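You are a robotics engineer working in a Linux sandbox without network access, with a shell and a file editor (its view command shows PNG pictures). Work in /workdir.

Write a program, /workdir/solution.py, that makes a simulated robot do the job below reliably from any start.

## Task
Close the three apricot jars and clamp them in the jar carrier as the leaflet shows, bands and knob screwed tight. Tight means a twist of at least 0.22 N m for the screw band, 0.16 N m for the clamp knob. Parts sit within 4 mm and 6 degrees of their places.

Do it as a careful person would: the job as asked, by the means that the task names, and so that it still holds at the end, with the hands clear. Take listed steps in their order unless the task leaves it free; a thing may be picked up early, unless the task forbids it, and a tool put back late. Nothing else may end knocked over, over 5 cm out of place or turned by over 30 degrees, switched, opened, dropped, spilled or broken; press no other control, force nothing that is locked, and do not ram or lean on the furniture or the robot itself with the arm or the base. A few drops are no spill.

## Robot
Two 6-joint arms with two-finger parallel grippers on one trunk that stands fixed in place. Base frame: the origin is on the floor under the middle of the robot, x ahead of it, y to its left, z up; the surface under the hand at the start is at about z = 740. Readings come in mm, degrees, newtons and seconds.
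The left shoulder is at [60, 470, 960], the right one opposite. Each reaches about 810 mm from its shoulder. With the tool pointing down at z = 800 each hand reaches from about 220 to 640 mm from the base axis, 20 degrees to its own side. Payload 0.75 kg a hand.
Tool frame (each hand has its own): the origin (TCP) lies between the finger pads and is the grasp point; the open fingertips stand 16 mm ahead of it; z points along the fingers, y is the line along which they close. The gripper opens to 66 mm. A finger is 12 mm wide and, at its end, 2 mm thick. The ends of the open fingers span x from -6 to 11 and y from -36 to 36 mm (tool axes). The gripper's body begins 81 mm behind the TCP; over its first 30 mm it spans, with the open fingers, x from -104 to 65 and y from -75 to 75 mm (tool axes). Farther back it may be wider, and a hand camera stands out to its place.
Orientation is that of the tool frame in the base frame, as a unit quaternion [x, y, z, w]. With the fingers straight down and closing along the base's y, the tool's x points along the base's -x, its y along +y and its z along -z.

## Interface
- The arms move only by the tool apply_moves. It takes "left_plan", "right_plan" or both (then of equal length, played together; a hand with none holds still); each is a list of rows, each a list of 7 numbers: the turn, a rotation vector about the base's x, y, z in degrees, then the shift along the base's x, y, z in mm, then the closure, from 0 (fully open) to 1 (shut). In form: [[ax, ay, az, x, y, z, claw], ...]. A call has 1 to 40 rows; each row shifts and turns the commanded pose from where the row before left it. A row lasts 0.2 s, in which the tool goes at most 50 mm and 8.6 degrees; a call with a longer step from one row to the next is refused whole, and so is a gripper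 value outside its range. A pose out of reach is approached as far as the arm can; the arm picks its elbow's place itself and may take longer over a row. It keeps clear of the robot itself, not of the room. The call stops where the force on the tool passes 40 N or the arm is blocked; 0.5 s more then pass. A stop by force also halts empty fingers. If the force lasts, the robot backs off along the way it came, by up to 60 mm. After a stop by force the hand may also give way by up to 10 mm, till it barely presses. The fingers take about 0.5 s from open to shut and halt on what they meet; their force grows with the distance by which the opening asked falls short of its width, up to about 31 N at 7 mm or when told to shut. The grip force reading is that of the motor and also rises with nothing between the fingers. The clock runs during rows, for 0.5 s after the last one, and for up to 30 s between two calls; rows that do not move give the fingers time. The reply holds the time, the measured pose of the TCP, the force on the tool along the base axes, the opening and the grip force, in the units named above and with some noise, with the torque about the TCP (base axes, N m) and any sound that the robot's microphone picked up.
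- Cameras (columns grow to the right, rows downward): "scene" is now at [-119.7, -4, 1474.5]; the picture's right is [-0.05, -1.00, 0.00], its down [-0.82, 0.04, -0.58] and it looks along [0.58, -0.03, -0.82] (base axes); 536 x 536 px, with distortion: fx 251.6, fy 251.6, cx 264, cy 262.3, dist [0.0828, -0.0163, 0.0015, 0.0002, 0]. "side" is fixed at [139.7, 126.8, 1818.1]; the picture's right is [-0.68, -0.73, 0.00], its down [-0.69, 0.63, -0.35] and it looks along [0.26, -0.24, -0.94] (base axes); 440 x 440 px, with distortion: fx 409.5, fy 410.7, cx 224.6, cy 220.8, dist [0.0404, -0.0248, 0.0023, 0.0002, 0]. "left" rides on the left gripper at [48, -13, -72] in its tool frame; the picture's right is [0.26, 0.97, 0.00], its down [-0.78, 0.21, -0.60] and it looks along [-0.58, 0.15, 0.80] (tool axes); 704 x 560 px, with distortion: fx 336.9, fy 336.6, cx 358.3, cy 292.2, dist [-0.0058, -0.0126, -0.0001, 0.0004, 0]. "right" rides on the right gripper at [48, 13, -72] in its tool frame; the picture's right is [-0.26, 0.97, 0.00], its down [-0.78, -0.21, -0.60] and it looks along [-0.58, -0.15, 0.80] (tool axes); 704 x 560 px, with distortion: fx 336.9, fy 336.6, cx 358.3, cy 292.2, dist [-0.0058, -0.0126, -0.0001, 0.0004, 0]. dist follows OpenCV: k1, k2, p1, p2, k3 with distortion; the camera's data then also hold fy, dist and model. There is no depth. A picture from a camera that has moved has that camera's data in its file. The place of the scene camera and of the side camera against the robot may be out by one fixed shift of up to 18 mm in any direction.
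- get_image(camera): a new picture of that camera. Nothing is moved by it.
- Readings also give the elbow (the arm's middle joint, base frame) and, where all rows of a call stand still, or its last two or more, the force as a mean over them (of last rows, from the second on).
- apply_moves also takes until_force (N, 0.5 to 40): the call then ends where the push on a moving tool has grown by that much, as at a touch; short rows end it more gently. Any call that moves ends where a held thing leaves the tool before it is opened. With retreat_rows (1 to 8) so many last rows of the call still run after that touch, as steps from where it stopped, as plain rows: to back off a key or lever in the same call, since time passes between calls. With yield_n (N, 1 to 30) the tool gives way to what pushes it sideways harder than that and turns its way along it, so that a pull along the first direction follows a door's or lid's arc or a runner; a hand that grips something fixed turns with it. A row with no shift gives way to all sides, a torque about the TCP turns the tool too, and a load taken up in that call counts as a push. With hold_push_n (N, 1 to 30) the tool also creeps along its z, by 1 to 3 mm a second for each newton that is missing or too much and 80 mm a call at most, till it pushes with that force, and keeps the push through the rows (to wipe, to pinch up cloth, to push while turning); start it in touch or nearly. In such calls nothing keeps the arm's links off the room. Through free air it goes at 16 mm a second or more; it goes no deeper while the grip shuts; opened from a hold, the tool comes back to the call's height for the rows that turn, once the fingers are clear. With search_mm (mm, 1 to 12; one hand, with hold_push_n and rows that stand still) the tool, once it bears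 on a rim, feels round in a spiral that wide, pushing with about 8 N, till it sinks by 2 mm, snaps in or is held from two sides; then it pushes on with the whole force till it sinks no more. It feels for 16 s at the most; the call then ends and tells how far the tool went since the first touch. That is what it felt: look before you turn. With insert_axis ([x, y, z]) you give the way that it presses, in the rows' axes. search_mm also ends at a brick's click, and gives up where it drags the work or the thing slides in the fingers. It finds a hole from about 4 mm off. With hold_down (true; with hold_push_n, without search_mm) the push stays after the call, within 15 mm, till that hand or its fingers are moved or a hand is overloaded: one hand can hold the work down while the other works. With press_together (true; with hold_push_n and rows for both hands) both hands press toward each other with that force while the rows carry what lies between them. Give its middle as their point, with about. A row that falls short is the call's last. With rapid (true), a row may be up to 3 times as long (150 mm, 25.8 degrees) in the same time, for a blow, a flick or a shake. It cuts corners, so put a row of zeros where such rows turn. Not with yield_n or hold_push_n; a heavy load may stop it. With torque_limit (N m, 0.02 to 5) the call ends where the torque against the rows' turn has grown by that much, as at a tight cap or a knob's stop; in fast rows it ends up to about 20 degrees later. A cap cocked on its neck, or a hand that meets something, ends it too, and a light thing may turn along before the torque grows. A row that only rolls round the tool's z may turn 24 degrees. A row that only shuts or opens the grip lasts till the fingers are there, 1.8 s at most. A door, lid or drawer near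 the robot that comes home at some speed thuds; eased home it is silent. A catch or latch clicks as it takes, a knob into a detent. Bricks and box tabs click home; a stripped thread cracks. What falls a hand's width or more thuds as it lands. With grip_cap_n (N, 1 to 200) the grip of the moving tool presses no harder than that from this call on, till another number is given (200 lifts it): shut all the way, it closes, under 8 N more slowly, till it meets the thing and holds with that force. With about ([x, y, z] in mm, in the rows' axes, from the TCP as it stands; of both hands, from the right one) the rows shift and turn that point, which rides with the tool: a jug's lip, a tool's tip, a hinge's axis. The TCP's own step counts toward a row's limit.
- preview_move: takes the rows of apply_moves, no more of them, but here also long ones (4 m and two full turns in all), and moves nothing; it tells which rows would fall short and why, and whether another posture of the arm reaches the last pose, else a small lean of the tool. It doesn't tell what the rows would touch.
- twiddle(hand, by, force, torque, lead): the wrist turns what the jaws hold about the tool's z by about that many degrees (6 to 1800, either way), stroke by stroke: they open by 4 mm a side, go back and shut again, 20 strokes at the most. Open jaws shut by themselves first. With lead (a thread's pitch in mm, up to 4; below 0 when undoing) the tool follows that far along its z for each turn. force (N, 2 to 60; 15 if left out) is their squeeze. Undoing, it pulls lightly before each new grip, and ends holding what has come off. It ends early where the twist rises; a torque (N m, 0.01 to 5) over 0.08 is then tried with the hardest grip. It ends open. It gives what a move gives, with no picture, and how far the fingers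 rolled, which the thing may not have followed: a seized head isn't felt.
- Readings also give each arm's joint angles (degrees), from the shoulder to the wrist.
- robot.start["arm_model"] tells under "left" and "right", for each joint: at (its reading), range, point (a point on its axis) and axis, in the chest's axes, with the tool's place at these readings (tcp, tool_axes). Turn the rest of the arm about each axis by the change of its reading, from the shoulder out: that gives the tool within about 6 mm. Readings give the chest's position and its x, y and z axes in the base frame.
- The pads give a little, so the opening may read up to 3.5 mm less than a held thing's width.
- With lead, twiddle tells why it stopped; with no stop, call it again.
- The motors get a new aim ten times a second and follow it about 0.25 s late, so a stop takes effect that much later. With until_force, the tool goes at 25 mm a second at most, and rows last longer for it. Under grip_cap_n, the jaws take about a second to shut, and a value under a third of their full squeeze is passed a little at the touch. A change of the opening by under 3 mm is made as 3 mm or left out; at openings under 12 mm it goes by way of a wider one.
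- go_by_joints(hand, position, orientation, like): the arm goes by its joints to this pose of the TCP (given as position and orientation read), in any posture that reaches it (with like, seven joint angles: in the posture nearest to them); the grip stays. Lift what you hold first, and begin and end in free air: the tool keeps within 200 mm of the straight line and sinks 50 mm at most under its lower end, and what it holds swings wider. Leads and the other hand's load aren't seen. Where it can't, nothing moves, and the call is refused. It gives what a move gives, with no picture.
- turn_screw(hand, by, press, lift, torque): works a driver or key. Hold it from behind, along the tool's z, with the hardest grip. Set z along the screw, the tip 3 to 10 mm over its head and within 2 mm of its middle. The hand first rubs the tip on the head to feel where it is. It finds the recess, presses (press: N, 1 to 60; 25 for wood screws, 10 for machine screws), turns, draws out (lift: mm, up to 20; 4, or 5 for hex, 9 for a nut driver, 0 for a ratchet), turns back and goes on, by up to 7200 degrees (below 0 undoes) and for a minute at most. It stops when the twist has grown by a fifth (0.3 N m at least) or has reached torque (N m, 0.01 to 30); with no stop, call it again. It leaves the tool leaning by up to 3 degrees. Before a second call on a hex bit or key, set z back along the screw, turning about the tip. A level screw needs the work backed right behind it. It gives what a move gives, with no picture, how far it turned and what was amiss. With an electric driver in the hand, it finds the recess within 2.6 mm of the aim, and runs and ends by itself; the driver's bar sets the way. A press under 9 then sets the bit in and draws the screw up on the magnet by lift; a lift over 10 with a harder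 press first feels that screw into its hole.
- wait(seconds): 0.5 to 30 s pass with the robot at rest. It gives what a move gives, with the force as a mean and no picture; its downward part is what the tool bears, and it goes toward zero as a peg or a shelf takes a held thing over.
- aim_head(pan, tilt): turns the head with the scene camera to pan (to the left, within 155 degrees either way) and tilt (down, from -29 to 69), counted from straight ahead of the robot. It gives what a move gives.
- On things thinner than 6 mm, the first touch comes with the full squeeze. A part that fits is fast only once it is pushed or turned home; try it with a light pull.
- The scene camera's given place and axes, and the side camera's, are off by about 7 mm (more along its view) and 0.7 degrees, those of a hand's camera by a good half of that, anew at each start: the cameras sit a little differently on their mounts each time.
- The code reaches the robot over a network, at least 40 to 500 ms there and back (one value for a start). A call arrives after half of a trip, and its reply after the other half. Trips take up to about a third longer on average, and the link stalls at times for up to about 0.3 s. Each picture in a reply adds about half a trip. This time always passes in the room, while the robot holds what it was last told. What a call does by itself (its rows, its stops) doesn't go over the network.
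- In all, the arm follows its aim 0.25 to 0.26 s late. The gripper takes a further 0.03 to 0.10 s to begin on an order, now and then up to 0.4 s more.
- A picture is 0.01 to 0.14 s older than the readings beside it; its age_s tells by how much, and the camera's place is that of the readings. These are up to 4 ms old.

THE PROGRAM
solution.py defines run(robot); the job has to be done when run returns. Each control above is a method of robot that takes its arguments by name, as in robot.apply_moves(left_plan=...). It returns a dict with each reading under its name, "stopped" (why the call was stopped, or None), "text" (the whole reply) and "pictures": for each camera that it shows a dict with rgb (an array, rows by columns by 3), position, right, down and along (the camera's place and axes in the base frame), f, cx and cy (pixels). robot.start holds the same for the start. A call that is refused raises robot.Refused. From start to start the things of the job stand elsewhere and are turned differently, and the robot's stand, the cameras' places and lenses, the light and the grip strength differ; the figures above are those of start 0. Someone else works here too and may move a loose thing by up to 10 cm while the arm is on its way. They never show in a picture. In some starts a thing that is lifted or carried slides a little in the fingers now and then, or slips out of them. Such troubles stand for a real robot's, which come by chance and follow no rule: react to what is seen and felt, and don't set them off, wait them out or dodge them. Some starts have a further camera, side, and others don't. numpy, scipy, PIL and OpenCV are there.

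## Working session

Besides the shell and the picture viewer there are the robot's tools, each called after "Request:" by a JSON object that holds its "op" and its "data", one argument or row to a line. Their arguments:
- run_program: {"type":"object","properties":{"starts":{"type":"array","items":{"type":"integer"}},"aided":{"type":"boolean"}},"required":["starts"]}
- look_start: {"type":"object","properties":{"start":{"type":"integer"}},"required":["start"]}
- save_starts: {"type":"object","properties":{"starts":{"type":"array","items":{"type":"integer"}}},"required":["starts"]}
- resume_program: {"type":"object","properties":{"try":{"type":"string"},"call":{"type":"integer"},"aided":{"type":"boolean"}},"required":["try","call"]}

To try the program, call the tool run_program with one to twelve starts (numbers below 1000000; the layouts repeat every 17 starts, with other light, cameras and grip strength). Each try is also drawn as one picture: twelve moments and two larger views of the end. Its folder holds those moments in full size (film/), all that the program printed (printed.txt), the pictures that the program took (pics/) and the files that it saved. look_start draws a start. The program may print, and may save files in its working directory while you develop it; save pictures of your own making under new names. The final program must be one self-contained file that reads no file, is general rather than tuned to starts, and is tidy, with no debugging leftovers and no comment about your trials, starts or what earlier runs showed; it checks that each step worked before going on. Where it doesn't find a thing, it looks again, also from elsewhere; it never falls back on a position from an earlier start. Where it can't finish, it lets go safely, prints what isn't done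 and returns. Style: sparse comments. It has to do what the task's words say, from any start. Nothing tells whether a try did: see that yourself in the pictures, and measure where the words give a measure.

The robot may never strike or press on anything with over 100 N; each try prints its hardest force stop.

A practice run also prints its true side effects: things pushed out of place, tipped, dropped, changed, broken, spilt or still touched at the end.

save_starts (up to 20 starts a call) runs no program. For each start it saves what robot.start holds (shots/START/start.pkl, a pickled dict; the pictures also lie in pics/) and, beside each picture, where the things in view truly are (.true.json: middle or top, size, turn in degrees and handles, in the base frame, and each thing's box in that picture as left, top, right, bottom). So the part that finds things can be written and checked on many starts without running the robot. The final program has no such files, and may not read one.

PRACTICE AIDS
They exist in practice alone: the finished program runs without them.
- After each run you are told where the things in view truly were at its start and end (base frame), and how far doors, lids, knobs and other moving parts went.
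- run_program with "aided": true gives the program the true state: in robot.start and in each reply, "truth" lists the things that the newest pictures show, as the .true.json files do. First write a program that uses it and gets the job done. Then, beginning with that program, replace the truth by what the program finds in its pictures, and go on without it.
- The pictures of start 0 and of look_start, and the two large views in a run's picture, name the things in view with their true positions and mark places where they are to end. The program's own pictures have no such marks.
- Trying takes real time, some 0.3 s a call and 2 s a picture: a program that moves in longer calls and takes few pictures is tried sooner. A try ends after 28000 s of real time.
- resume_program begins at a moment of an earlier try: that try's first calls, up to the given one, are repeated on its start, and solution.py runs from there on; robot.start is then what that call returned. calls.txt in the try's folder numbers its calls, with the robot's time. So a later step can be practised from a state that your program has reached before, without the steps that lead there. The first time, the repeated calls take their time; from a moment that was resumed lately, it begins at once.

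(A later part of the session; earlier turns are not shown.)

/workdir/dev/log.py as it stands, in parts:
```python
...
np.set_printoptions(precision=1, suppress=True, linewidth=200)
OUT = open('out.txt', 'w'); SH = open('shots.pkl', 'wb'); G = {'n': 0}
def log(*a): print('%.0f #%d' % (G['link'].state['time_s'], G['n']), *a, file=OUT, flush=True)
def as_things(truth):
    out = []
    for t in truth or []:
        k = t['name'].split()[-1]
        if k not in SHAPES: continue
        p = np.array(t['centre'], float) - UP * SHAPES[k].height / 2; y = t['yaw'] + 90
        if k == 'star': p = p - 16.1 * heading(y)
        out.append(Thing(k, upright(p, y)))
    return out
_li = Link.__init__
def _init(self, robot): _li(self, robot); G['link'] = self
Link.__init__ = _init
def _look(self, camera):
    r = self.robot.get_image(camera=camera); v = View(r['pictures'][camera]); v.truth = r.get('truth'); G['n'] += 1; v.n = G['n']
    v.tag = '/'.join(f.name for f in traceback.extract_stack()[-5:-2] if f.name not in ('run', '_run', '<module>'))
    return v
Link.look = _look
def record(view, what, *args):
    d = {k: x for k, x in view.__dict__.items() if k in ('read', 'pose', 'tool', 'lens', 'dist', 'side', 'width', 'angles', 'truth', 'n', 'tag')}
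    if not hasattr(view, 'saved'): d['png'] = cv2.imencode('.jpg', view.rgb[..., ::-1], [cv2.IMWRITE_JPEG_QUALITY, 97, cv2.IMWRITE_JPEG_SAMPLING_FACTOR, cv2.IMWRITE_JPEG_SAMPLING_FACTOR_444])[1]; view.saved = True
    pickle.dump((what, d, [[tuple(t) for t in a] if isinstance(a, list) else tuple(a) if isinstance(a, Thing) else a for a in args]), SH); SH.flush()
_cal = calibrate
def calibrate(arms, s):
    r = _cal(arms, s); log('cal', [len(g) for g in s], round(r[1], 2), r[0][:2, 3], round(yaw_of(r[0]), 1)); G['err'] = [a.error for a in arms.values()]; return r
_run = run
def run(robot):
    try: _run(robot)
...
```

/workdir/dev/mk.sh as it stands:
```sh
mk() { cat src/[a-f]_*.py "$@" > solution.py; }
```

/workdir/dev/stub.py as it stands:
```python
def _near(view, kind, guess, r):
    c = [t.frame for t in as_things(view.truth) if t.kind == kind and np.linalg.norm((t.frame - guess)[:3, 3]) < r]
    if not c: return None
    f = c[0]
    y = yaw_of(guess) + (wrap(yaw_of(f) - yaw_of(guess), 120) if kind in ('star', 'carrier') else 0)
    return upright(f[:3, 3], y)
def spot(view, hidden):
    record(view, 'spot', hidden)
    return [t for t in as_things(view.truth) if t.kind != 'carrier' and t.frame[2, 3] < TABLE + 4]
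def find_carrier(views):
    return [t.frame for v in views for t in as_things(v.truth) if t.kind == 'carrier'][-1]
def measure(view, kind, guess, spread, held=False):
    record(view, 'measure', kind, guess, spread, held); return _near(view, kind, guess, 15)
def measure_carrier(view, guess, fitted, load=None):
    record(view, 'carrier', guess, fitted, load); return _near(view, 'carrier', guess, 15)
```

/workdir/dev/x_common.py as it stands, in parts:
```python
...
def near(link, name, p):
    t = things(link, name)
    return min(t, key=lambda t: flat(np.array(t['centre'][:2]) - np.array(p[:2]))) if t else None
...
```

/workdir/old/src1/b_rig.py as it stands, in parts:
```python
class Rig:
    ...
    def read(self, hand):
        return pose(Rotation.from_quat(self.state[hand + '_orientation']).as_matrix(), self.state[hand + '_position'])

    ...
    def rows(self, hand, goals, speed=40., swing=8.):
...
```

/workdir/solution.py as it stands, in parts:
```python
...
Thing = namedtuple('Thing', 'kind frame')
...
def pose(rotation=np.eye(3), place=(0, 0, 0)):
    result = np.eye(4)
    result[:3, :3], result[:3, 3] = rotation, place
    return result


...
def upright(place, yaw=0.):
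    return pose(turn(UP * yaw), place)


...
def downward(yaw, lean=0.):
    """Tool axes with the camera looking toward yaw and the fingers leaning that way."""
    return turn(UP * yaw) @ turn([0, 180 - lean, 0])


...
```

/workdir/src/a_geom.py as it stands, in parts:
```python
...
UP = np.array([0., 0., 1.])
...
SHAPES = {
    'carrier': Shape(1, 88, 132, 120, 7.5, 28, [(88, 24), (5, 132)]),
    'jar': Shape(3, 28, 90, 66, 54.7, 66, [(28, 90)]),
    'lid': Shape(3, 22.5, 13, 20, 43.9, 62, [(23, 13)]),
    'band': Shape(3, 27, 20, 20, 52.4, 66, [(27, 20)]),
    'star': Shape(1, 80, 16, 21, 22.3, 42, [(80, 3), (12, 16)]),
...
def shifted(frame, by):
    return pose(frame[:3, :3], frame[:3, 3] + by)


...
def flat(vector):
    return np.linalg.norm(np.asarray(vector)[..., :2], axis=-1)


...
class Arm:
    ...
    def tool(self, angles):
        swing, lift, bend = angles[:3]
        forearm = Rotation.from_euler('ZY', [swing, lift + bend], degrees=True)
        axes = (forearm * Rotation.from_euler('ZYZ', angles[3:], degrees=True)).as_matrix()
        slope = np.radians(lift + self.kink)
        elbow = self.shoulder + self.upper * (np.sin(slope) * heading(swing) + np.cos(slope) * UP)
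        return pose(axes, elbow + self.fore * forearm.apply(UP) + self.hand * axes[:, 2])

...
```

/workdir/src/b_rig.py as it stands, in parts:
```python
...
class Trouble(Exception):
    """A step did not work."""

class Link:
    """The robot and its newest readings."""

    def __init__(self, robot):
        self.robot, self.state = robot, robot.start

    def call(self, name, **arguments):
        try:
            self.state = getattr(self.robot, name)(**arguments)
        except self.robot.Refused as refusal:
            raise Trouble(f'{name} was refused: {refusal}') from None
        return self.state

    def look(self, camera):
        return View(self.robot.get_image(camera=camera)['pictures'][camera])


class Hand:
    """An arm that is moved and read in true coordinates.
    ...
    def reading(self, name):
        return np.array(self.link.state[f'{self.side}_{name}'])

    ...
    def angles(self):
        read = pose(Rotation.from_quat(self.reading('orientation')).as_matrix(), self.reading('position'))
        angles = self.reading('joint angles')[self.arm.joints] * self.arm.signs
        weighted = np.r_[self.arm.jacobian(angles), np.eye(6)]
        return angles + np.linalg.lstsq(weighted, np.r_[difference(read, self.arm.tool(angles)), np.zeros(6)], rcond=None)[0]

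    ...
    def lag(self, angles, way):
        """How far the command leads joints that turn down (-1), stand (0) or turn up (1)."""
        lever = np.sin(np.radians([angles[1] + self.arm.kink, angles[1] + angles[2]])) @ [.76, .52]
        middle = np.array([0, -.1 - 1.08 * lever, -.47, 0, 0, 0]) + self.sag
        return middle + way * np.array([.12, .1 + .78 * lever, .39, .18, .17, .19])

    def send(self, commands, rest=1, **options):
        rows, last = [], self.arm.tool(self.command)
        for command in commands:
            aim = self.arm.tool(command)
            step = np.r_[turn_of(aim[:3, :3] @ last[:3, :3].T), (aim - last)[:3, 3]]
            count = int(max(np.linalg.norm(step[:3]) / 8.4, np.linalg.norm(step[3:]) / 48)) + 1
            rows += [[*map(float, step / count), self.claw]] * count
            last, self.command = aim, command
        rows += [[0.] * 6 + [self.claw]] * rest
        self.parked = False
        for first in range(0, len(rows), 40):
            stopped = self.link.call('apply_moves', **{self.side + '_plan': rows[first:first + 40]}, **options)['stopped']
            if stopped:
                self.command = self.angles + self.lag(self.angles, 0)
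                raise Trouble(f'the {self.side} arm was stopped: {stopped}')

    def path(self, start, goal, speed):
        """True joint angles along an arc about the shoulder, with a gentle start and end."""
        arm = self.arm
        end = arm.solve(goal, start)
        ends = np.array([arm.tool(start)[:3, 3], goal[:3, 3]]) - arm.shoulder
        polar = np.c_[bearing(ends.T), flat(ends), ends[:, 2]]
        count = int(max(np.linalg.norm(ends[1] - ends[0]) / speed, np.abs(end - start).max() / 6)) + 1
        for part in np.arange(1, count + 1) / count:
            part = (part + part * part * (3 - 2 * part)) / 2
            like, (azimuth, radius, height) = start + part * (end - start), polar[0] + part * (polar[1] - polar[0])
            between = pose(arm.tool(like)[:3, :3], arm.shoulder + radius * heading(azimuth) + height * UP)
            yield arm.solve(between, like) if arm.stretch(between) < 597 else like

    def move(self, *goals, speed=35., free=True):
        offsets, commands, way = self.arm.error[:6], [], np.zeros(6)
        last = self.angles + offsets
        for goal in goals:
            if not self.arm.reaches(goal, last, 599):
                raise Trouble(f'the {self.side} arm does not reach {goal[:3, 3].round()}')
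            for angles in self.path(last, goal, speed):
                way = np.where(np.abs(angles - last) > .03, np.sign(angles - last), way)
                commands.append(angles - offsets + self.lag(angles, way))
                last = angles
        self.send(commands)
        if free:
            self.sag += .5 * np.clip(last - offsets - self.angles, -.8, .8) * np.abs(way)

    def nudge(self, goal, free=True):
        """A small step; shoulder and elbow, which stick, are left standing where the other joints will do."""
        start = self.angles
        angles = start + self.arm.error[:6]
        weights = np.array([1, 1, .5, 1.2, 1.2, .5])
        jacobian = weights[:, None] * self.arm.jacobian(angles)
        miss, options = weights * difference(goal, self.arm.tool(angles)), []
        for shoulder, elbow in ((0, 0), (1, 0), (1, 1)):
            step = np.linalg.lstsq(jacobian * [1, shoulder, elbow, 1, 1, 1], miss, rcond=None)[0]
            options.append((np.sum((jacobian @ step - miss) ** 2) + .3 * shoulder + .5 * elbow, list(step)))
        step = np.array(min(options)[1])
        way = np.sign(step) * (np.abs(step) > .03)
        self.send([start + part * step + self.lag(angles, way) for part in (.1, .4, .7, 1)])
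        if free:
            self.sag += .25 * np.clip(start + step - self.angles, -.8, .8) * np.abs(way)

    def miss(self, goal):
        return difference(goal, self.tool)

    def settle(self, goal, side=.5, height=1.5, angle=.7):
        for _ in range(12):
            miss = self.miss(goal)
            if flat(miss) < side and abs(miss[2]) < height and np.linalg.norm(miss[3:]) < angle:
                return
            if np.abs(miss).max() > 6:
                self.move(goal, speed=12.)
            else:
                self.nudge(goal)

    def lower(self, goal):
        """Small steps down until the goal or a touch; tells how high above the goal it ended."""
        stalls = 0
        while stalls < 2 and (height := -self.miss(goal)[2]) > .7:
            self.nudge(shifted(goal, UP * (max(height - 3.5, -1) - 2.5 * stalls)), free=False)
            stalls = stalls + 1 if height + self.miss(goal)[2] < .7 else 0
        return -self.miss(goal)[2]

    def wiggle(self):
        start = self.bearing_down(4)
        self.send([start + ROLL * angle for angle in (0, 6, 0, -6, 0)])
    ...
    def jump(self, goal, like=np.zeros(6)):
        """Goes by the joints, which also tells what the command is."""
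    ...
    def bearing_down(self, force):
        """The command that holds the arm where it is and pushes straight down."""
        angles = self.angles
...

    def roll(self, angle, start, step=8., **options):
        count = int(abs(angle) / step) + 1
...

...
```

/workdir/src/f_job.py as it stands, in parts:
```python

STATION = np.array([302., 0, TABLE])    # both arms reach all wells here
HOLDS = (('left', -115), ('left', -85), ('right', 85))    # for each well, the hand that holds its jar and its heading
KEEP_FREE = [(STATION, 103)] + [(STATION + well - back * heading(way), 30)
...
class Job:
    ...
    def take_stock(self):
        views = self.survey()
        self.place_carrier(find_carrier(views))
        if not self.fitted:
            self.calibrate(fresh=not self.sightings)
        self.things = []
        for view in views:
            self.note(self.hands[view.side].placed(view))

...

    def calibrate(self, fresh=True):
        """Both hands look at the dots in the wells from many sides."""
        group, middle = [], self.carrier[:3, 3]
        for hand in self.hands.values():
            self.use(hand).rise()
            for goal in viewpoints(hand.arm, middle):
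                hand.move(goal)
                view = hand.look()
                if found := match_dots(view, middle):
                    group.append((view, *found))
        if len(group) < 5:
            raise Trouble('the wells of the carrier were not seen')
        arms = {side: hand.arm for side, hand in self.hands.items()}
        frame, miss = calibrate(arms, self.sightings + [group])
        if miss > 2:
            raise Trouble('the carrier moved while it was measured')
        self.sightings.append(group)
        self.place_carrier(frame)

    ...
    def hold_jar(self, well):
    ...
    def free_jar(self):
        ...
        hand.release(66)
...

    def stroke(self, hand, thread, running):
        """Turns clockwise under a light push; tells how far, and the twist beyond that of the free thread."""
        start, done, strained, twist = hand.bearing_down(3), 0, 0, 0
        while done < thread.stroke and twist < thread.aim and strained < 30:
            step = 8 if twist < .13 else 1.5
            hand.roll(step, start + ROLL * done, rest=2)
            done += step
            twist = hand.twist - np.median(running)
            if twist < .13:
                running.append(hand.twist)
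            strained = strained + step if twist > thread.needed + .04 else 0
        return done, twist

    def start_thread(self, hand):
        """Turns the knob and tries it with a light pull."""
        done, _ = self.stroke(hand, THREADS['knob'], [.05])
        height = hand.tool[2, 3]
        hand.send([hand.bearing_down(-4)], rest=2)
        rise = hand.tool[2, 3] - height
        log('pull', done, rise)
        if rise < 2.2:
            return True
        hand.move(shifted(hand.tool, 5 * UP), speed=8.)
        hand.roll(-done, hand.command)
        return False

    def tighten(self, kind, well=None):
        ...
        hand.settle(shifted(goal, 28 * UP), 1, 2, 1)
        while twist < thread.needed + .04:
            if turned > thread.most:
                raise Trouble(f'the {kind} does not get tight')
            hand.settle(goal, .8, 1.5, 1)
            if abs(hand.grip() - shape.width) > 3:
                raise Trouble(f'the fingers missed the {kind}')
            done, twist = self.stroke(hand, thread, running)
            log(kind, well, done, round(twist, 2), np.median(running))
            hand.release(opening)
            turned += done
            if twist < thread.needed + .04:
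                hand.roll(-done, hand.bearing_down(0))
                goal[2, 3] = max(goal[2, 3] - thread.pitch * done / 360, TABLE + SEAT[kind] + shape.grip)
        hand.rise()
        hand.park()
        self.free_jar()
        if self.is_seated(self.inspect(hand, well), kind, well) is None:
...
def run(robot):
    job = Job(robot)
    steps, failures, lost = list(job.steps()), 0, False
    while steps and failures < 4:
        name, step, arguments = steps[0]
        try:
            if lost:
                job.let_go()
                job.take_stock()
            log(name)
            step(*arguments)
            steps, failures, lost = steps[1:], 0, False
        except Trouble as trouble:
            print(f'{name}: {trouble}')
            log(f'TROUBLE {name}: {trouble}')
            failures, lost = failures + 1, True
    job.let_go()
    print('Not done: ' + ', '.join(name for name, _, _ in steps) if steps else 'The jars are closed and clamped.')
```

Request:
{"op": "run_program", "data": {
  "starts": [2],
  "aided": true
}}

```text
start 2: the program ran to its end; ended at 1559 s after 969 calls; force stops 0; side effects: none; picture: runs/032_start2/film.png
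truly, at the start (base frame, mm): jar carrier middle [322.0, -8.0, 806.0], turned -107.0 degrees; apricot jar middle [558.0, 253.0, 785.0], turned -51.0 degrees; sealing lid middle [456.0, -439.0, 746.0], turned 53.0 degrees; apricot jar middle [416.0, 312.0, 785.0], turned -140.0 degrees; sealing lid middle [655.0, -175.0, 746.0], turned -157.0 degrees; apricot jar middle [520.0, 368.0, 785.0], turned -161.0 degrees; sealing lid middle [302.0, -317.0, 746.0], turned -44.0 degrees; clamp star middle [592.0, 21.0, 748.0], turned 115.0 degrees; screw band middle [539.0, -178.0, 750.0], turned 121.0 degrees; screw band middle [724.0, -322.0, 750.0], turned 127.0 degrees; screw band middle [457.0, -276.0, 750.0], turned -89.0 degrees; clamp knob middle [661.0, -418.0, 754.0], turned -81.0 degrees
truly, at the end (base frame, mm): jar carrier middle [301.0, 1.0, 806.0], turned -90.0 degrees; apricot jar middle [274.0, -43.0, 793.0], turned -142.0 degrees; sealing lid middle [230.0, 174.0, 766.0], turned -153.0 degrees; apricot jar middle [353.0, 2.0, 793.0], turned -115.0 degrees; sealing lid middle [274.0, -44.0, 838.0], turned -133.0 degrees; apricot jar middle [255.0, 132.0, 768.0], turned -149.0 degrees; sealing lid middle [352.0, 3.0, 838.0], turned -75.0 degrees; clamp star middle [592.0, 21.0, 748.0], turned 115.0 degrees; screw band middle [229.0, 176.0, 768.0], turned -149.0 degrees; screw band middle [274.0, -43.0, 844.0], turned 176.0 degrees; screw band middle [353.0, 2.0, 838.0], turned 59.0 degrees; clamp knob middle [661.0, -418.0, 754.0], turned -81.0 degrees
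setting on jar 1: the jar is not where it was
setting on lid 3: the right arm was stopped: stopped in row 8 (right hand): the held thing left the tool; the commanded pose is now the measured one
setting on lid 3: the right arm was stopped: stopped in row 5 (right hand): the held thing left the tool; the commanded pose is now the measured one
tightening band 2: the band is not in its place
tightening band 2: the fingers missed the jar
tightening band 2: the left arm was stopped: stopped in row 4 (left hand): the held thing left the tool; the commanded pose is now the measured one
tightening band 2: the left arm was stopped: stopped in row 4 (left hand): the held thing left the tool; the commanded pose is now the measured one
Not done: tightening band 2, tightening band 3, setting on the star, setting on the knob, tightening the knob
```

```bash
cd /workdir; cut -c1-130 runs/032_start2/out.txt
```

```text
0 #0 setting up the carrier
84 #26 cal [13] 0.19 [322.8  -7.8] 102.3
172 #45 cal [13, 14] 0.21 [302.5   0.5] 119.7
172 #45 setting on jar 1
188 #48 TROUBLE setting on jar 1: the jar is not where it was
273 #74 cal [13, 14, 14] 0.21 [302.4   0.5] -120.2
273 #74 setting on jar 1
338 #82 setting on jar 2
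398 #90 setting on jar 3
472 #98 setting on lid 1
541 #106 setting on lid 2
615 #114 setting on lid 3
637 #116 TROUBLE setting on lid 3: the right arm was stopped: stopped in row 8 (right hand): the held thing left the tool; the com
676 #128 setting on lid 3
739 #136 TROUBLE setting on lid 3: the right arm was stopped: stopped in row 5 (right hand): the held thing left the tool; the com
778 #148 setting on lid 3
830 #156 setting on band 1
886 #164 setting on band 2
949 #172 setting on band 3
1056 #185 tightening band 1
1116 #187 band 0 112 0.01 0.05004528881240895
1159 #187 band 0 112 0.02 0.05
1194 #187 band 0 112 0.03 0.05004528881240895
1226 #187 band 0 112 0.06 0.05921467633097373
1263 #187 band 0 104 0.45 0.05921467633097373
1286 #188 tightening band 2
1363 #190 TROUBLE tightening band 2: the band is not in its place
1410 #202 tightening band 2
1433 #204 TROUBLE tightening band 2: the fingers missed the jar
1473 #216 tightening band 2
1490 #218 TROUBLE tightening band 2: the left arm was stopped: stopped in row 4 (left hand): the held thing left the tool; the com
1529 #230 tightening band 2
1552 #232 TROUBLE tightening band 2: the left arm was stopped: stopped in row 4 (left hand): the held thing left the tool; the com
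1559 #232 end cpu 16
```

View /workdir/runs/032_start2/film.png

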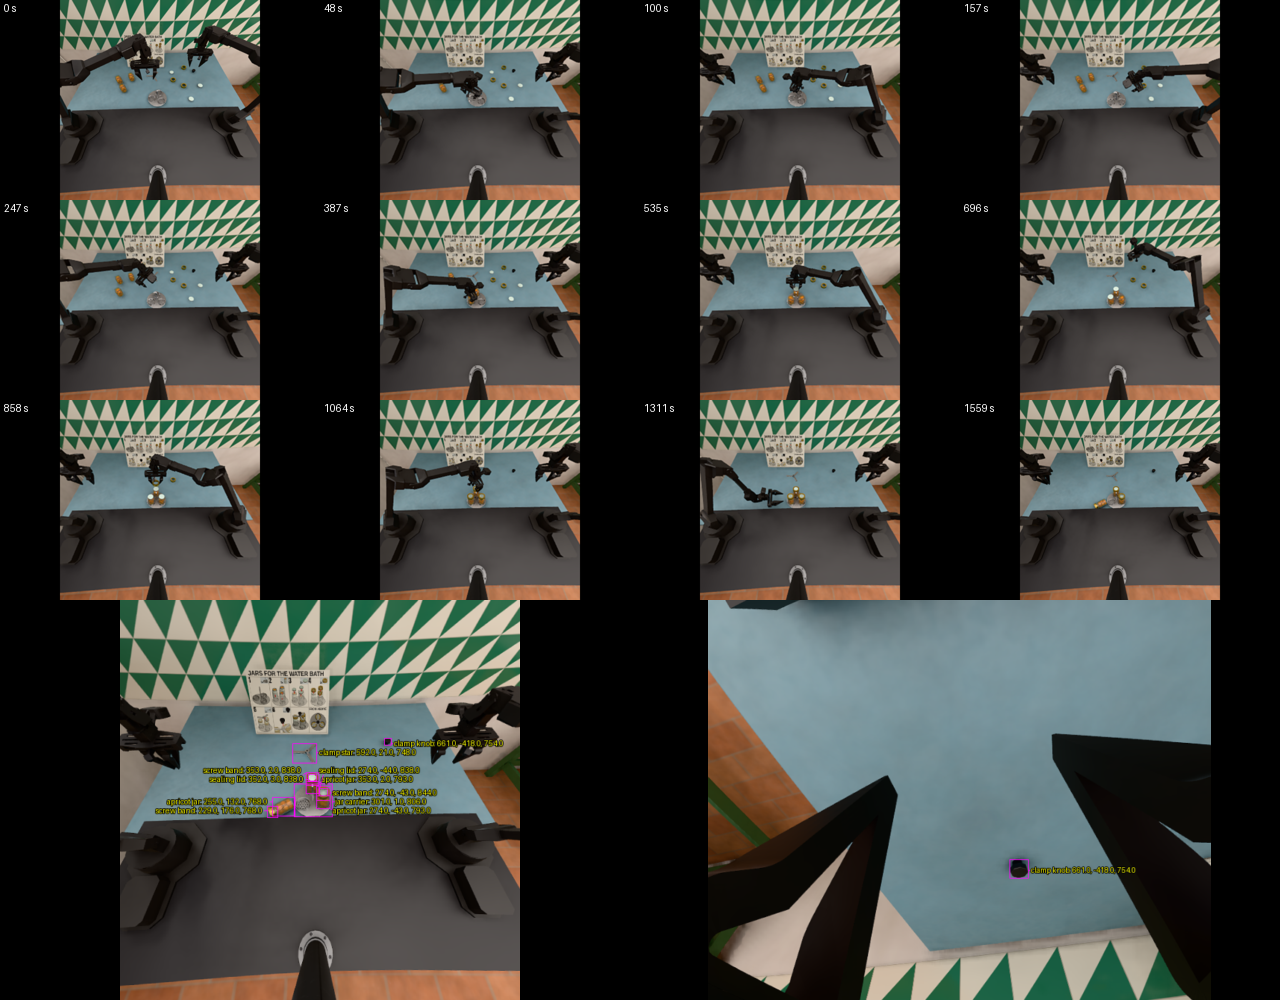

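```bash
cd /workdir; cat >> dev/d.py <<'EOF'
def load(run):
    f=open(glob.glob(f'/workdir/runs/{run:03d}_*/shots.pkl')[0] if isinstance(run,int) else run,'rb'); out=[]; pics={}
    while True:
        try: what,d,args=pickle.load(f)
        except Exception: break
        if 'png' in d: pics[d['n']]=d.pop('png')
        v=Lazy.__new__(Lazy); v.__dict__.update(d); v.png=pics[d['n']]; out.append((what,v,args))
    return out
class Lazy(View):
    def __getattr__(self,k):
        if k!='rgb': raise AttributeError(k)
        self.rgb=cv2.imdecode(self.png,1)[...,::-1].copy(); return self.rgb
def brief(truth,kinds=None,near=None,r=1e9):
    return '; '.join('%s %d,%d y%d t%d z%d'%(t['name'].split()[-1],*t['centre'][:2],t['yaw'],t['tilt'],t['foot_top_z'][0]) for t in truth or [] if (kinds is None or t['name'].split()[-1] in kinds) and (near is None or flat(np.array(t['centre'][:2])-near[:2])<r))
EOF
cat > tmp/q.py <<'EOF'
exec(open('dev/d.py').read())
R=load(32); seen=set()
for w,v,a in R:
    if v.n in seen: continue
    seen.add(v.n)
    if 160<=v.n<=194 and v.n not in range(173,180): print(v.n,v.side[0],v.tag[-30:],v.tool[:3,3].round(),brief(v.truth,('jar','band','lid'),np.array([270,70]),65))
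    if v.n in (115,116,117,135,136,137): print(v.n,v.tag[-30:],v.tool[:3,3].round(),v.width,brief(v.truth,('lid',),np.array([600,-250]),230))
EOF
python3 tmp/q.py; grep -n "" runs/032_start2/calls.txt | awk '$2>=1286 && $2<=1364' | cut -d' ' -f2,4 | sed 's/apply_moves/m/' | tr '\n' ';'; ls -la runs/032_start2/shots.pkl; du -sh runs; df -h /workdir | tail -1
```

```text
115 fetch/shift/pick [ 621. -193.  930.] 61.9 lid 655,-175 y-157 t0 z740
116 fetch/shift/pick [ 622. -191.  810.] 61.9 lid 655,-175 y-157 t0 z740
117 take_stock/survey [ 250.  520. 1041.] 66.0 lid 643,-147 y-167 t0 z740
135 fit/pick [ 416. -149.  930.] 61.9 lid 413,-146 y-154 t0 z740
136 fit/pick [ 414. -147.  807.] 61.9 lid 413,-146 y-154 t0 z740
137 take_stock/survey [ 250.  520. 1040.] 66.0 lid 411,-140 y-152 t0 z740
160 r fit/pick [ 458. -276.  932.] lid 275,48 y168 t0 z832; jar 276,47 y152 t0 z748
161 r fit/offer [352.   2. 929.] lid 275,48 y168 t0 z832; jar 276,47 y152 t0 z748
162 r fit/offer [355.  -0. 909.] lid 275,48 y168 t0 z832; jar 276,47 y152 t0 z748
163 r fit/offer [357.   1. 871.] lid 275,48 y168 t0 z832; jar 276,47 y152 t0 z748
164 r fit/inspect [354.   0. 931.] lid 276,48 y168 t0 z832; jar 276,47 y152 t0 z748
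165 r fit/inspect [277.  47. 929.] lid 276,48 y168 t0 z832; jar 276,47 y152 t0 z748
166 r fit/pick [ 541. -179.  928.] lid 276,48 y168 t0 z832; jar 276,47 y152 t0 z748
167 r fit/pick [ 542. -178.  808.] lid 276,48 y168 t0 z832; jar 276,47 y152 t0 z748
168 r fit/pick [ 538. -179.  928.] lid 276,48 y168 t0 z832; jar 276,47 y152 t0 z748
169 r fit/offer [275.  48. 927.] lid 276,48 y168 t0 z832; jar 276,47 y152 t0 z748; band 274,48 y-150 t0 z909
170 r fit/offer [277.  48. 907.] lid 276,48 y168 t0 z832; jar 276,47 y152 t0 z748; band 276,48 y-150 t0 z888
171 r fit/offer [277.  48. 871.] lid 276,48 y168 t0 z832; jar 276,47 y152 t0 z748; band 276,48 y-150 t0 z852
172 r fit/inspect [275.  45. 931.] lid 277,47 y178 t0 z832; jar 276,47 y155 t0 z748; band 276,48 y-152 t0 z834
180 r fit/pick [ 554. -320.  807.] lid 277,47 y178 t0 z832; jar 276,47 y155 t0 z748; band 276,48 y-152 t0 z834
181 r fit/pick [ 555. -322.  931.] lid 277,47 y178 t0 z832; jar 276,47 y155 t0 z748; band 276,48 y-152 t0 z834
182 r fit/offer [274. -45. 929.] lid 277,47 y178 t0 z832; jar 276,47 y155 t0 z748; band 276,48 y-152 t0 z834
183 r fit/offer [275. -45. 910.] lid 277,47 y178 t0 z832; jar 276,47 y155 t0 z748; band 276,48 y-152 t0 z834
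184 r fit/offer [276. -43. 871.] lid 277,47 y178 t0 z832; jar 276,47 y155 t0 z748; band 276,48 y-152 t0 z834
185 r fit/inspect [276. -46. 930.] lid 277,47 y178 t0 z832; jar 276,47 y155 t0 z748; band 276,48 y-152 t0 z834
186 l tighten/inspect [299.   2. 930.] lid 277,47 y178 t0 z832; jar 276,47 y155 t0 z748; band 276,48 y-152 t0 z834
187 r tighten/inspect [353.   1. 930.] lid 277,47 y178 t0 z832; jar 276,48 y155 t0 z748; band 276,48 y-152 t0 z834
188 r tighten/inspect [350.   1. 931.] lid 276,47 y178 t0 z832; jar 275,48 y155 t0 z748; band 276,48 y-152 t0 z834
189 l tighten/inspect [299.  -3. 931.] lid 276,47 y178 t0 z832; jar 275,48 y155 t0 z748; band 276,48 y-152 t0 z834
190 r tighten/inspect [273.  48. 930.] lid 273,42 y172 t3 z871; jar 275,41 y148 t3 z787; band 274,42 y165 t3 z872
191 l take_stock/survey [ 249.  519. 1043.] jar 260,124 y-148 t104 z733
192 l take_stock/survey [ 450.  521. 1029.] jar 260,124 y-148 t104 z733
193 l take_stock/survey [ 581.  461. 1020.] jar 260,124 y-148 t104 z733
194 l take_stock/survey [ 558.  199. 1018.] jar 260,124 y-148 t104 z733
1286.5 m;1286.7 get_image;1289.2 go_by_joints;1290.7 m;1294.5 m;1294.7 get_image;1296.3 m;1298.5 go_by_joints;1302.3 go_by_joints;1304.6 m;1306.3 m;1307.9 m;1309.4 m;1311.1 m;1313.0 m;1315.0 m;1316.7 m;1318.6 m;1320.5 m;1322.4 m;1324.4 m;1326.3 m;1329.2 m;1331.2 m;1333.1 m;1335.0 m;1336.9 m;1339.0 m;1341.0 m;1343.1 m;1345.1 m;1346.8 m;1348.9 m;1351.0 m;1352.7 m;1354.4 m;1355.8 m;1357.3 m;1362.8 m;1363.0 get_image;-rw-r--r-- 1 agent agent 30795025 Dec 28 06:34 runs/032_start2/shots.pkl
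709M	runs
/dev/vda        252G  2.2G   79G   3% /
```

```bash
cd /workdir; sed -n '1,3p;20,22p' runs/032_start2/calls.txt; python3 - <<'EOF'
s=open('dev/log.py').read()
s=s.replace("def log(*a): print('%.0f #%d' % (G['link'].state['time_s'], G['n']), *a, file=OUT, flush=True)",
"""def log(*a):
    print('%.0f #%d' % (G['link'].state['time_s'], G['n']), *a, file=OUT, flush=True)
def mark(job, name):
    log(name, 'call', G['c'])
    pickle.dump(dict(name=name, things=[tuple(t) for t in job.things], carrier=job.carrier, fitted=job.fitted, start=G['start'],
        hands={s: (h.arm.error, h.claw, h.command, h.sag, h.parked) for s, h in job.hands.items()}), open('state_%d.pkl' % G['c'], 'wb'))
_call = Link.call
def _counted(self, name, **a):
    G['c'] += 1; return _call(self, name, **a)
Link.call = _counted
_settle = Hand.settle
def _logged(self, goal, *a):
    c = G['c']; _settle(self, goal, *a)
    if G['c'] - c >= 12: log('unsettled', self.side[0], traceback.extract_stack()[-2].name, self.miss(goal), 'sag', self.sag)
Hand.settle = _logged""").replace("G = {'n': 0}","G = {'n': 0, 'c': 0}").replace("G['n'] += 1;","G['n'] += 1; G['c'] += 1;")
s=s.replace("def _init(self, robot): _li(self, robot); G['link'] = self","""def _init(self, robot):
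    _li(self, robot); G['link'] = self
    if 'RESUME' in globals(): self.state = RESUME['start']
    G['start'] = {k: v for k, v in self.state.items() if k != 'pictures'}
    G['start']['pictures'] = {c: {k: v for k, v in p.items() if k != 'rgb'} for c, p in self.state['pictures'].items()}
_ji = Job.__init__; _steps = Job.steps
def _jinit(self, robot):
    _ji(self, robot); G['job'] = self
    if 'RESUME' in globals():
        self.link.state = robot.start; r = RESUME; G['c'] = r['call']
        self.things = [Thing(*t) for t in r['things']]; self.carrier = r['carrier']; self.fitted = r['fitted']
        for s, h in self.hands.items(): h.arm.error, h.claw, h.command, h.sag, h.parked = r['hands'][s]
def _rest(self):
    S = list(_steps(self))
    return S[[s[0] for s in S].index(RESUME['name']):][:RESUME.get('count', 99)] if 'RESUME' in globals() else S
Job.__init__ = _jinit; Job.steps = _rest""")
open('dev/log.py','w').write(s)
s=open('src/f_job.py').read()
s=s.replace("            log(name)\n","            mark(job, name)\n")
open('src/f_job.py','w').write(s)
s=open('src/b_rig.py').read()
s=s.replace("self.sag += .5 * np.clip(last - offsets - self.angles, -.8, .8) * np.abs(way)","self.learn(.5 * np.abs(way), last - offsets)")
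s=s.replace("self.sag += .25 * np.clip(start + step - self.angles, -.8, .8) * np.abs(way)","self.learn(.25 * np.abs(way), start + step)")
s=s.replace("    def send(self","""    def learn(self, rates, wanted):
        self.sag = np.clip(self.sag + rates * np.clip(wanted - self.angles, -.8, .8), -1.2, 1.2)

    def send(self""")
open('src/b_rig.py','w').write(s)
EOF
cat >> dev/mk.sh <<'EOF'
res() { r=$(ls -d runs/$(printf %03d $1)_*); printf "\nRESUME = pickle.load(open('/workdir/$r/state_$2.pkl', 'rb')); RESUME['call'] = $2; RESUME['count'] = ${3:-99}\n" >> solution.py; }
EOF
cat > dev/x13.py <<'EOF'
def run(robot):
    import pickle
    s = pickle.load(open('/workdir/shots/2/start.pkl', 'rb')); real = robot.start
    class Rb: start = s; Refused = robot.Refused
    job = Job(Rb); job.link.robot = robot; job.link.state = real
    ERR2 = [[1.2, -0.35, 0.036, -3.586, -0.2065, -0.828, -0.399, 0.404, -0.094, 2.98, 0.05, -2.98], [-0.886, 0.082, -0.216, 1.732, 0.769, 0.5147, -0.211, 0.168, 0.206, -3.70, 0.876, 1.892]]
    for h, e in zip(job.hands.values(), ERR2): h.arm.error = np.array(e); h.command = h.angles; h.jump(pose(downward(0), [290, .92 * h.arm.shoulder[1], 1010])); h.parked = True
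    job.carrier = upright([302, 1, 740], 0)
    n = Hand.nudge
    def nudge(self, goal, free=True):
        n(self, goal, free); log(self.miss(goal), self.angles, self.command - self.angles, self.reading('contact_force'))
    Hand.nudge = nudge
    job.hold_jar(1); job.free_jar()
EOF
. dev/mk.sh; mk dev/log.py dev/stub.py dev/x13.py; grep -n "^ *[0-9]* 1289.2" runs/032_start2/calls.txt
```

```text
1 1.6 s go_by_joints
2 6.0 s apply_moves
3 6.2 s get_image
20 28.6 s get_image
21 31.4 s apply_moves
22 31.6 s get_image
801:801 1289.2 s go_by_joints
```

Request:
{"op": "resume_program", "data": {
  "try": "031_start2",
  "call": 1055,
  "aided": true
}}

```text
start 2: the program crashed; ended at 1765 s after 32 calls; force stops 0; side effects: jc band1 is still touched; picture: runs/033_start2/film.png
truly, at the start (base frame, mm): jar carrier middle [322.0, -8.0, 806.0], turned -107.0 degrees; apricot jar middle [558.0, 253.0, 785.0], turned -51.0 degrees; sealing lid middle [456.0, -439.0, 746.0], turned 53.0 degrees; apricot jar middle [416.0, 312.0, 785.0], turned -140.0 degrees; sealing lid middle [655.0, -175.0, 746.0], turned -157.0 degrees; apricot jar middle [520.0, 368.0, 785.0], turned -161.0 degrees; sealing lid middle [302.0, -317.0, 746.0], turned -44.0 degrees; clamp star middle [592.0, 21.0, 748.0], turned 115.0 degrees; screw band middle [539.0, -178.0, 750.0], turned 121.0 degrees; screw band middle [724.0, -322.0, 750.0], turned 127.0 degrees; screw band middle [457.0, -276.0, 750.0], turned -89.0 degrees; clamp knob middle [661.0, -418.0, 754.0], turned -81.0 degrees
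truly, at the end (base frame, mm): jar carrier middle [302.0, -1.0, 806.0], turned -92.0 degrees; apricot jar middle [277.0, 43.0, 794.0], turned -80.0 degrees; sealing lid middle [274.0, -45.0, 838.0], turned 107.0 degrees; apricot jar middle [353.0, -3.0, 793.0], turned -114.0 degrees; sealing lid middle [277.0, 42.0, 839.0], turned -58.0 degrees; apricot jar middle [274.0, -45.0, 793.0], turned 90.0 degrees; sealing lid middle [353.0, -2.0, 838.0], turned -75.0 degrees; clamp star middle [295.0, 12.0, 857.0], turned 28.0 degrees; screw band middle [353.0, -3.0, 838.0], turned -90.0 degrees; screw band middle [277.0, 42.0, 839.0], turned 45.0 degrees; screw band middle [274.0, -45.0, 838.0], turned 121.0 degrees; clamp knob middle [302.0, -1.0, 879.0], turned -15.0 degrees
Traceback (most recent call last):
  File "solution.py", line 1132, in run
    job.hold_jar(1); job.free_jar()
    ~~~~~~~~~~~~^^^
  File "solution.py", line 924, in hold_jar
    raise Trouble('the fingers missed the jar')
<run_path>.Trouble: the fingers missed the jar
```

```bash
cd /workdir; cut -c1-170 runs/033_start2/out.txt | head -20
```

```text
1736 #0 unsettled l hold_jar [  1.1 -27.9 -42.4   1.    1.7   0.6] sag [-1.2  1.2 -1.2 -1.2 -0.5  0.5]
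1763 #0 unsettled l hold_jar [  2.9 -29.3 -39.4   0.3   1.2   0.2] sag [-1.2  1.2 -1.2 -1.2  0.5  0.2]
```

```bash
cd /workdir; python3 - <<'EOF'
s=open('dev/x13.py').read()
i=s.index('    n = Hand.nudge')
s=s[:i]+'''    c = Link.call
    def call(self, name, **a):
        r = c(self, name, **a); h = job.hands['left']; t = r['text']
        log(name, h.tool[:3, 3], h.angles, h.command - h.angles, '|', ' '.join(l for l in t.split('\\n') if not l.startswith(('left_', 'right_', 'time', 'chest', 'head')))[:300]); G['k'] = G.get('k', 0) + 1
        if G['k'] > 4: raise SystemExit
        return r
    Link.call = call
    job.hold_jar(1)
'''
open('dev/x13.py','w').write(s)
EOF
. dev/mk.sh; mk dev/log.py dev/stub.py dev/x13.py
```

```text
(no output)
```

Request:
{"op": "resume_program", "data": {
  "try": "031_start2",
  "call": 1055,
  "aided": true
}}

```text
start 2: the program ran to its end; ended at 1716 s after 7 calls; force stops 0; side effects: none; picture: runs/034_start2/film.png
truly, at the start (base frame, mm): jar carrier middle [322.0, -8.0, 806.0], turned -107.0 degrees; apricot jar middle [558.0, 253.0, 785.0], turned -51.0 degrees; sealing lid middle [456.0, -439.0, 746.0], turned 53.0 degrees; apricot jar middle [416.0, 312.0, 785.0], turned -140.0 degrees; sealing lid middle [655.0, -175.0, 746.0], turned -157.0 degrees; apricot jar middle [520.0, 368.0, 785.0], turned -161.0 degrees; sealing lid middle [302.0, -317.0, 746.0], turned -44.0 degrees; clamp star middle [592.0, 21.0, 748.0], turned 115.0 degrees; screw band middle [539.0, -178.0, 750.0], turned 121.0 degrees; screw band middle [724.0, -322.0, 750.0], turned 127.0 degrees; screw band middle [457.0, -276.0, 750.0], turned -89.0 degrees; clamp knob middle [661.0, -418.0, 754.0], turned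 -81.0 degrees
truly, at the end (base frame, mm): jar carrier middle [303.0, 0.0, 806.0], turned -93.0 degrees; apricot jar middle [278.0, 47.0, 793.0], turned -87.0 degrees; sealing lid middle [273.0, -43.0, 838.0], turned 107.0 degrees; apricot jar middle [353.0, -2.0, 793.0], turned -114.0 degrees; sealing lid middle [279.0, 48.0, 838.0], turned -64.0 degrees; apricot jar middle [274.0, -43.0, 793.0], turned 90.0 degrees; sealing lid middle [354.0, -2.0, 838.0], turned -75.0 degrees; clamp star middle [296.0, 15.0, 856.0], turned 27.0 degrees; screw band middle [353.0, -2.0, 838.0], turned -91.0 degrees; screw band middle [278.0, 47.0, 838.0], turned 38.0 degrees; screw band middle [274.0, -43.0, 838.0], turned 120.0 degrees; clamp knob middle [303.0, 0.0, 879.0], turned -16.0 degrees
```

```bash
cd /workdir; cut -c1-470 runs/034_start2/out.txt | head -20
```

```text
1708 #0 apply_moves [ 289.4  432.3 1010. ] [-10.8 -22.9 122.7   3.9  80.7  -8.8] [ 0.4 -0.7 -0.2 -0.2  0.2  0.5] | left joints allow a turn about the tool's z of: [180.0, -160.0]
1708 #0 go_by_joints [ 289.9  432.3 1010.2] [-10.6 -22.8 122.6   3.7  80.7  -8.6] [ 0.2 -0.8 -0.1  0.1  0.2  0.3] | 
1712 #0 go_by_joints [270.6 121.7 944.8] [-39.2  12.8 143.6  55.  -68.1 -17.7] [ 28.8 -35.7 -21.9 -51.6 148.6   9.4] | 
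1715 #0 apply_moves [271.5 120.9 832.3] [-39.   40.2 138.5  51.1 -82.9   0.1] [-4.4  5.9 -6.2 -4.6 -0.1 -0. ] | left hand out of reach, approached as far as the arm can: row 8 (row 8: the arm would meet the robot's body; short by 5.0 mm and 0.0 degrees) left joints allow a turn about the tool's z of: [0.0, -150.0]
1716 #0 apply_moves [270.7 119.3 834.6] [-39.3  39.9 138.5  50.9 -83.    0.2] [-4.5  6.6 -6.6 -4.9 -0.4  0.3] | left joints allow a turn about the tool's z of: [10.0, -150.0]
```

```bash
cd /workdir; python3 - <<'EOF'
s=open('src/b_rig.py').read()
old=s[s.index("        for first in range(0, len(rows), 40):"):s.index("    def path(")]
s=s.replace(old,'''        for first in range(0, len(rows), 40):
            reply = self.link.call('apply_moves', **{self.side + '_plan': rows[first:first + 40]}, **options)
            if reply['stopped'] or 'out of reach' in reply['text']:
                self.command = self.angles + self.lag(self.angles, 0)
                if not reply['stopped']:
                    log('short', reply['text'].split('out of reach')[1][:150].split('\\n')[0])
                    return
                raise Stopped(f'the {self.side} arm was {reply["stopped"].split(";")[0]}')

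''')
s=s.replace('''class Link:''','''class Stopped(Trouble):
    """A move ended early."""


class Link:''')
s=s.replace('''            else:
                self.nudge(goal)

''','''            else:
                self.nudge(goal)
        if np.abs(self.miss(goal)).max() > 4:
            raise Trouble(f'the {self.side} hand does not get to its place')

''')
s=s.replace('''            self.nudge(shifted(goal, UP * (max(height - 3.5, -1) - 2.5 * stalls)), free=False)
''','''            try:
                self.nudge(shifted(goal, UP * (max(height - 3.5, -1) - 2.5 * stalls)), free=False)
            except Stopped:
                if self.width < SHAPES[self.load.kind].width - 4:
                    raise
''')
open('src/b_rig.py','w').write(s)
s=open('src/f_job.py').read()
s=s.replace("('left', -85), ('right', 85)","('left', -98), ('right', 98)").replace("STATION = np.array([302.,","STATION = np.array([304.,")
old=s[s.index("    def stroke("):s.index("    def start_thread(")]
s=s.replace(old,'''    def stroke(self, hand, thread, running):
        """Turns clockwise under a light push; tells how far, and the twist beyond that of the free thread."""
        first = hand.angles[5]
        try:
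            hand.roll(thread.stroke, hand.bearing_down(3), step=7.5, torque_limit=.18)
        except Stopped:
            for _ in range(3):
                hand.roll(1, hand.command, rest=2)
        twist, log_ = hand.twist - np.median(running), []
        for _ in range(20):
            log_.append(round(twist, 2))
            if not .14 < twist < thread.aim:
                break
            hand.roll(1.2, hand.command, rest=2)
            twist = hand.twist - np.median(running)
        if twist <= .14:
            running.append(hand.twist)
        log('stroke', round(hand.angles[5] - first), *log_)
        return hand.angles[5] - first, twist

''')
s=s.replace("            log(kind, well, done, round(twist, 2), np.median(running))\n","")
s=s.replace('''        if not self.fitted:
            self.calibrate(fresh=not self.sightings)
''','''        if not self.sightings:
            self.calibrate()
''').replace("def calibrate(self, fresh=True)","def calibrate(self)")
open('src/f_job.py','w').write(s)
EOF
. dev/mk.sh; mk dev/log.py dev/stub.py
```

```text
(no output)
```

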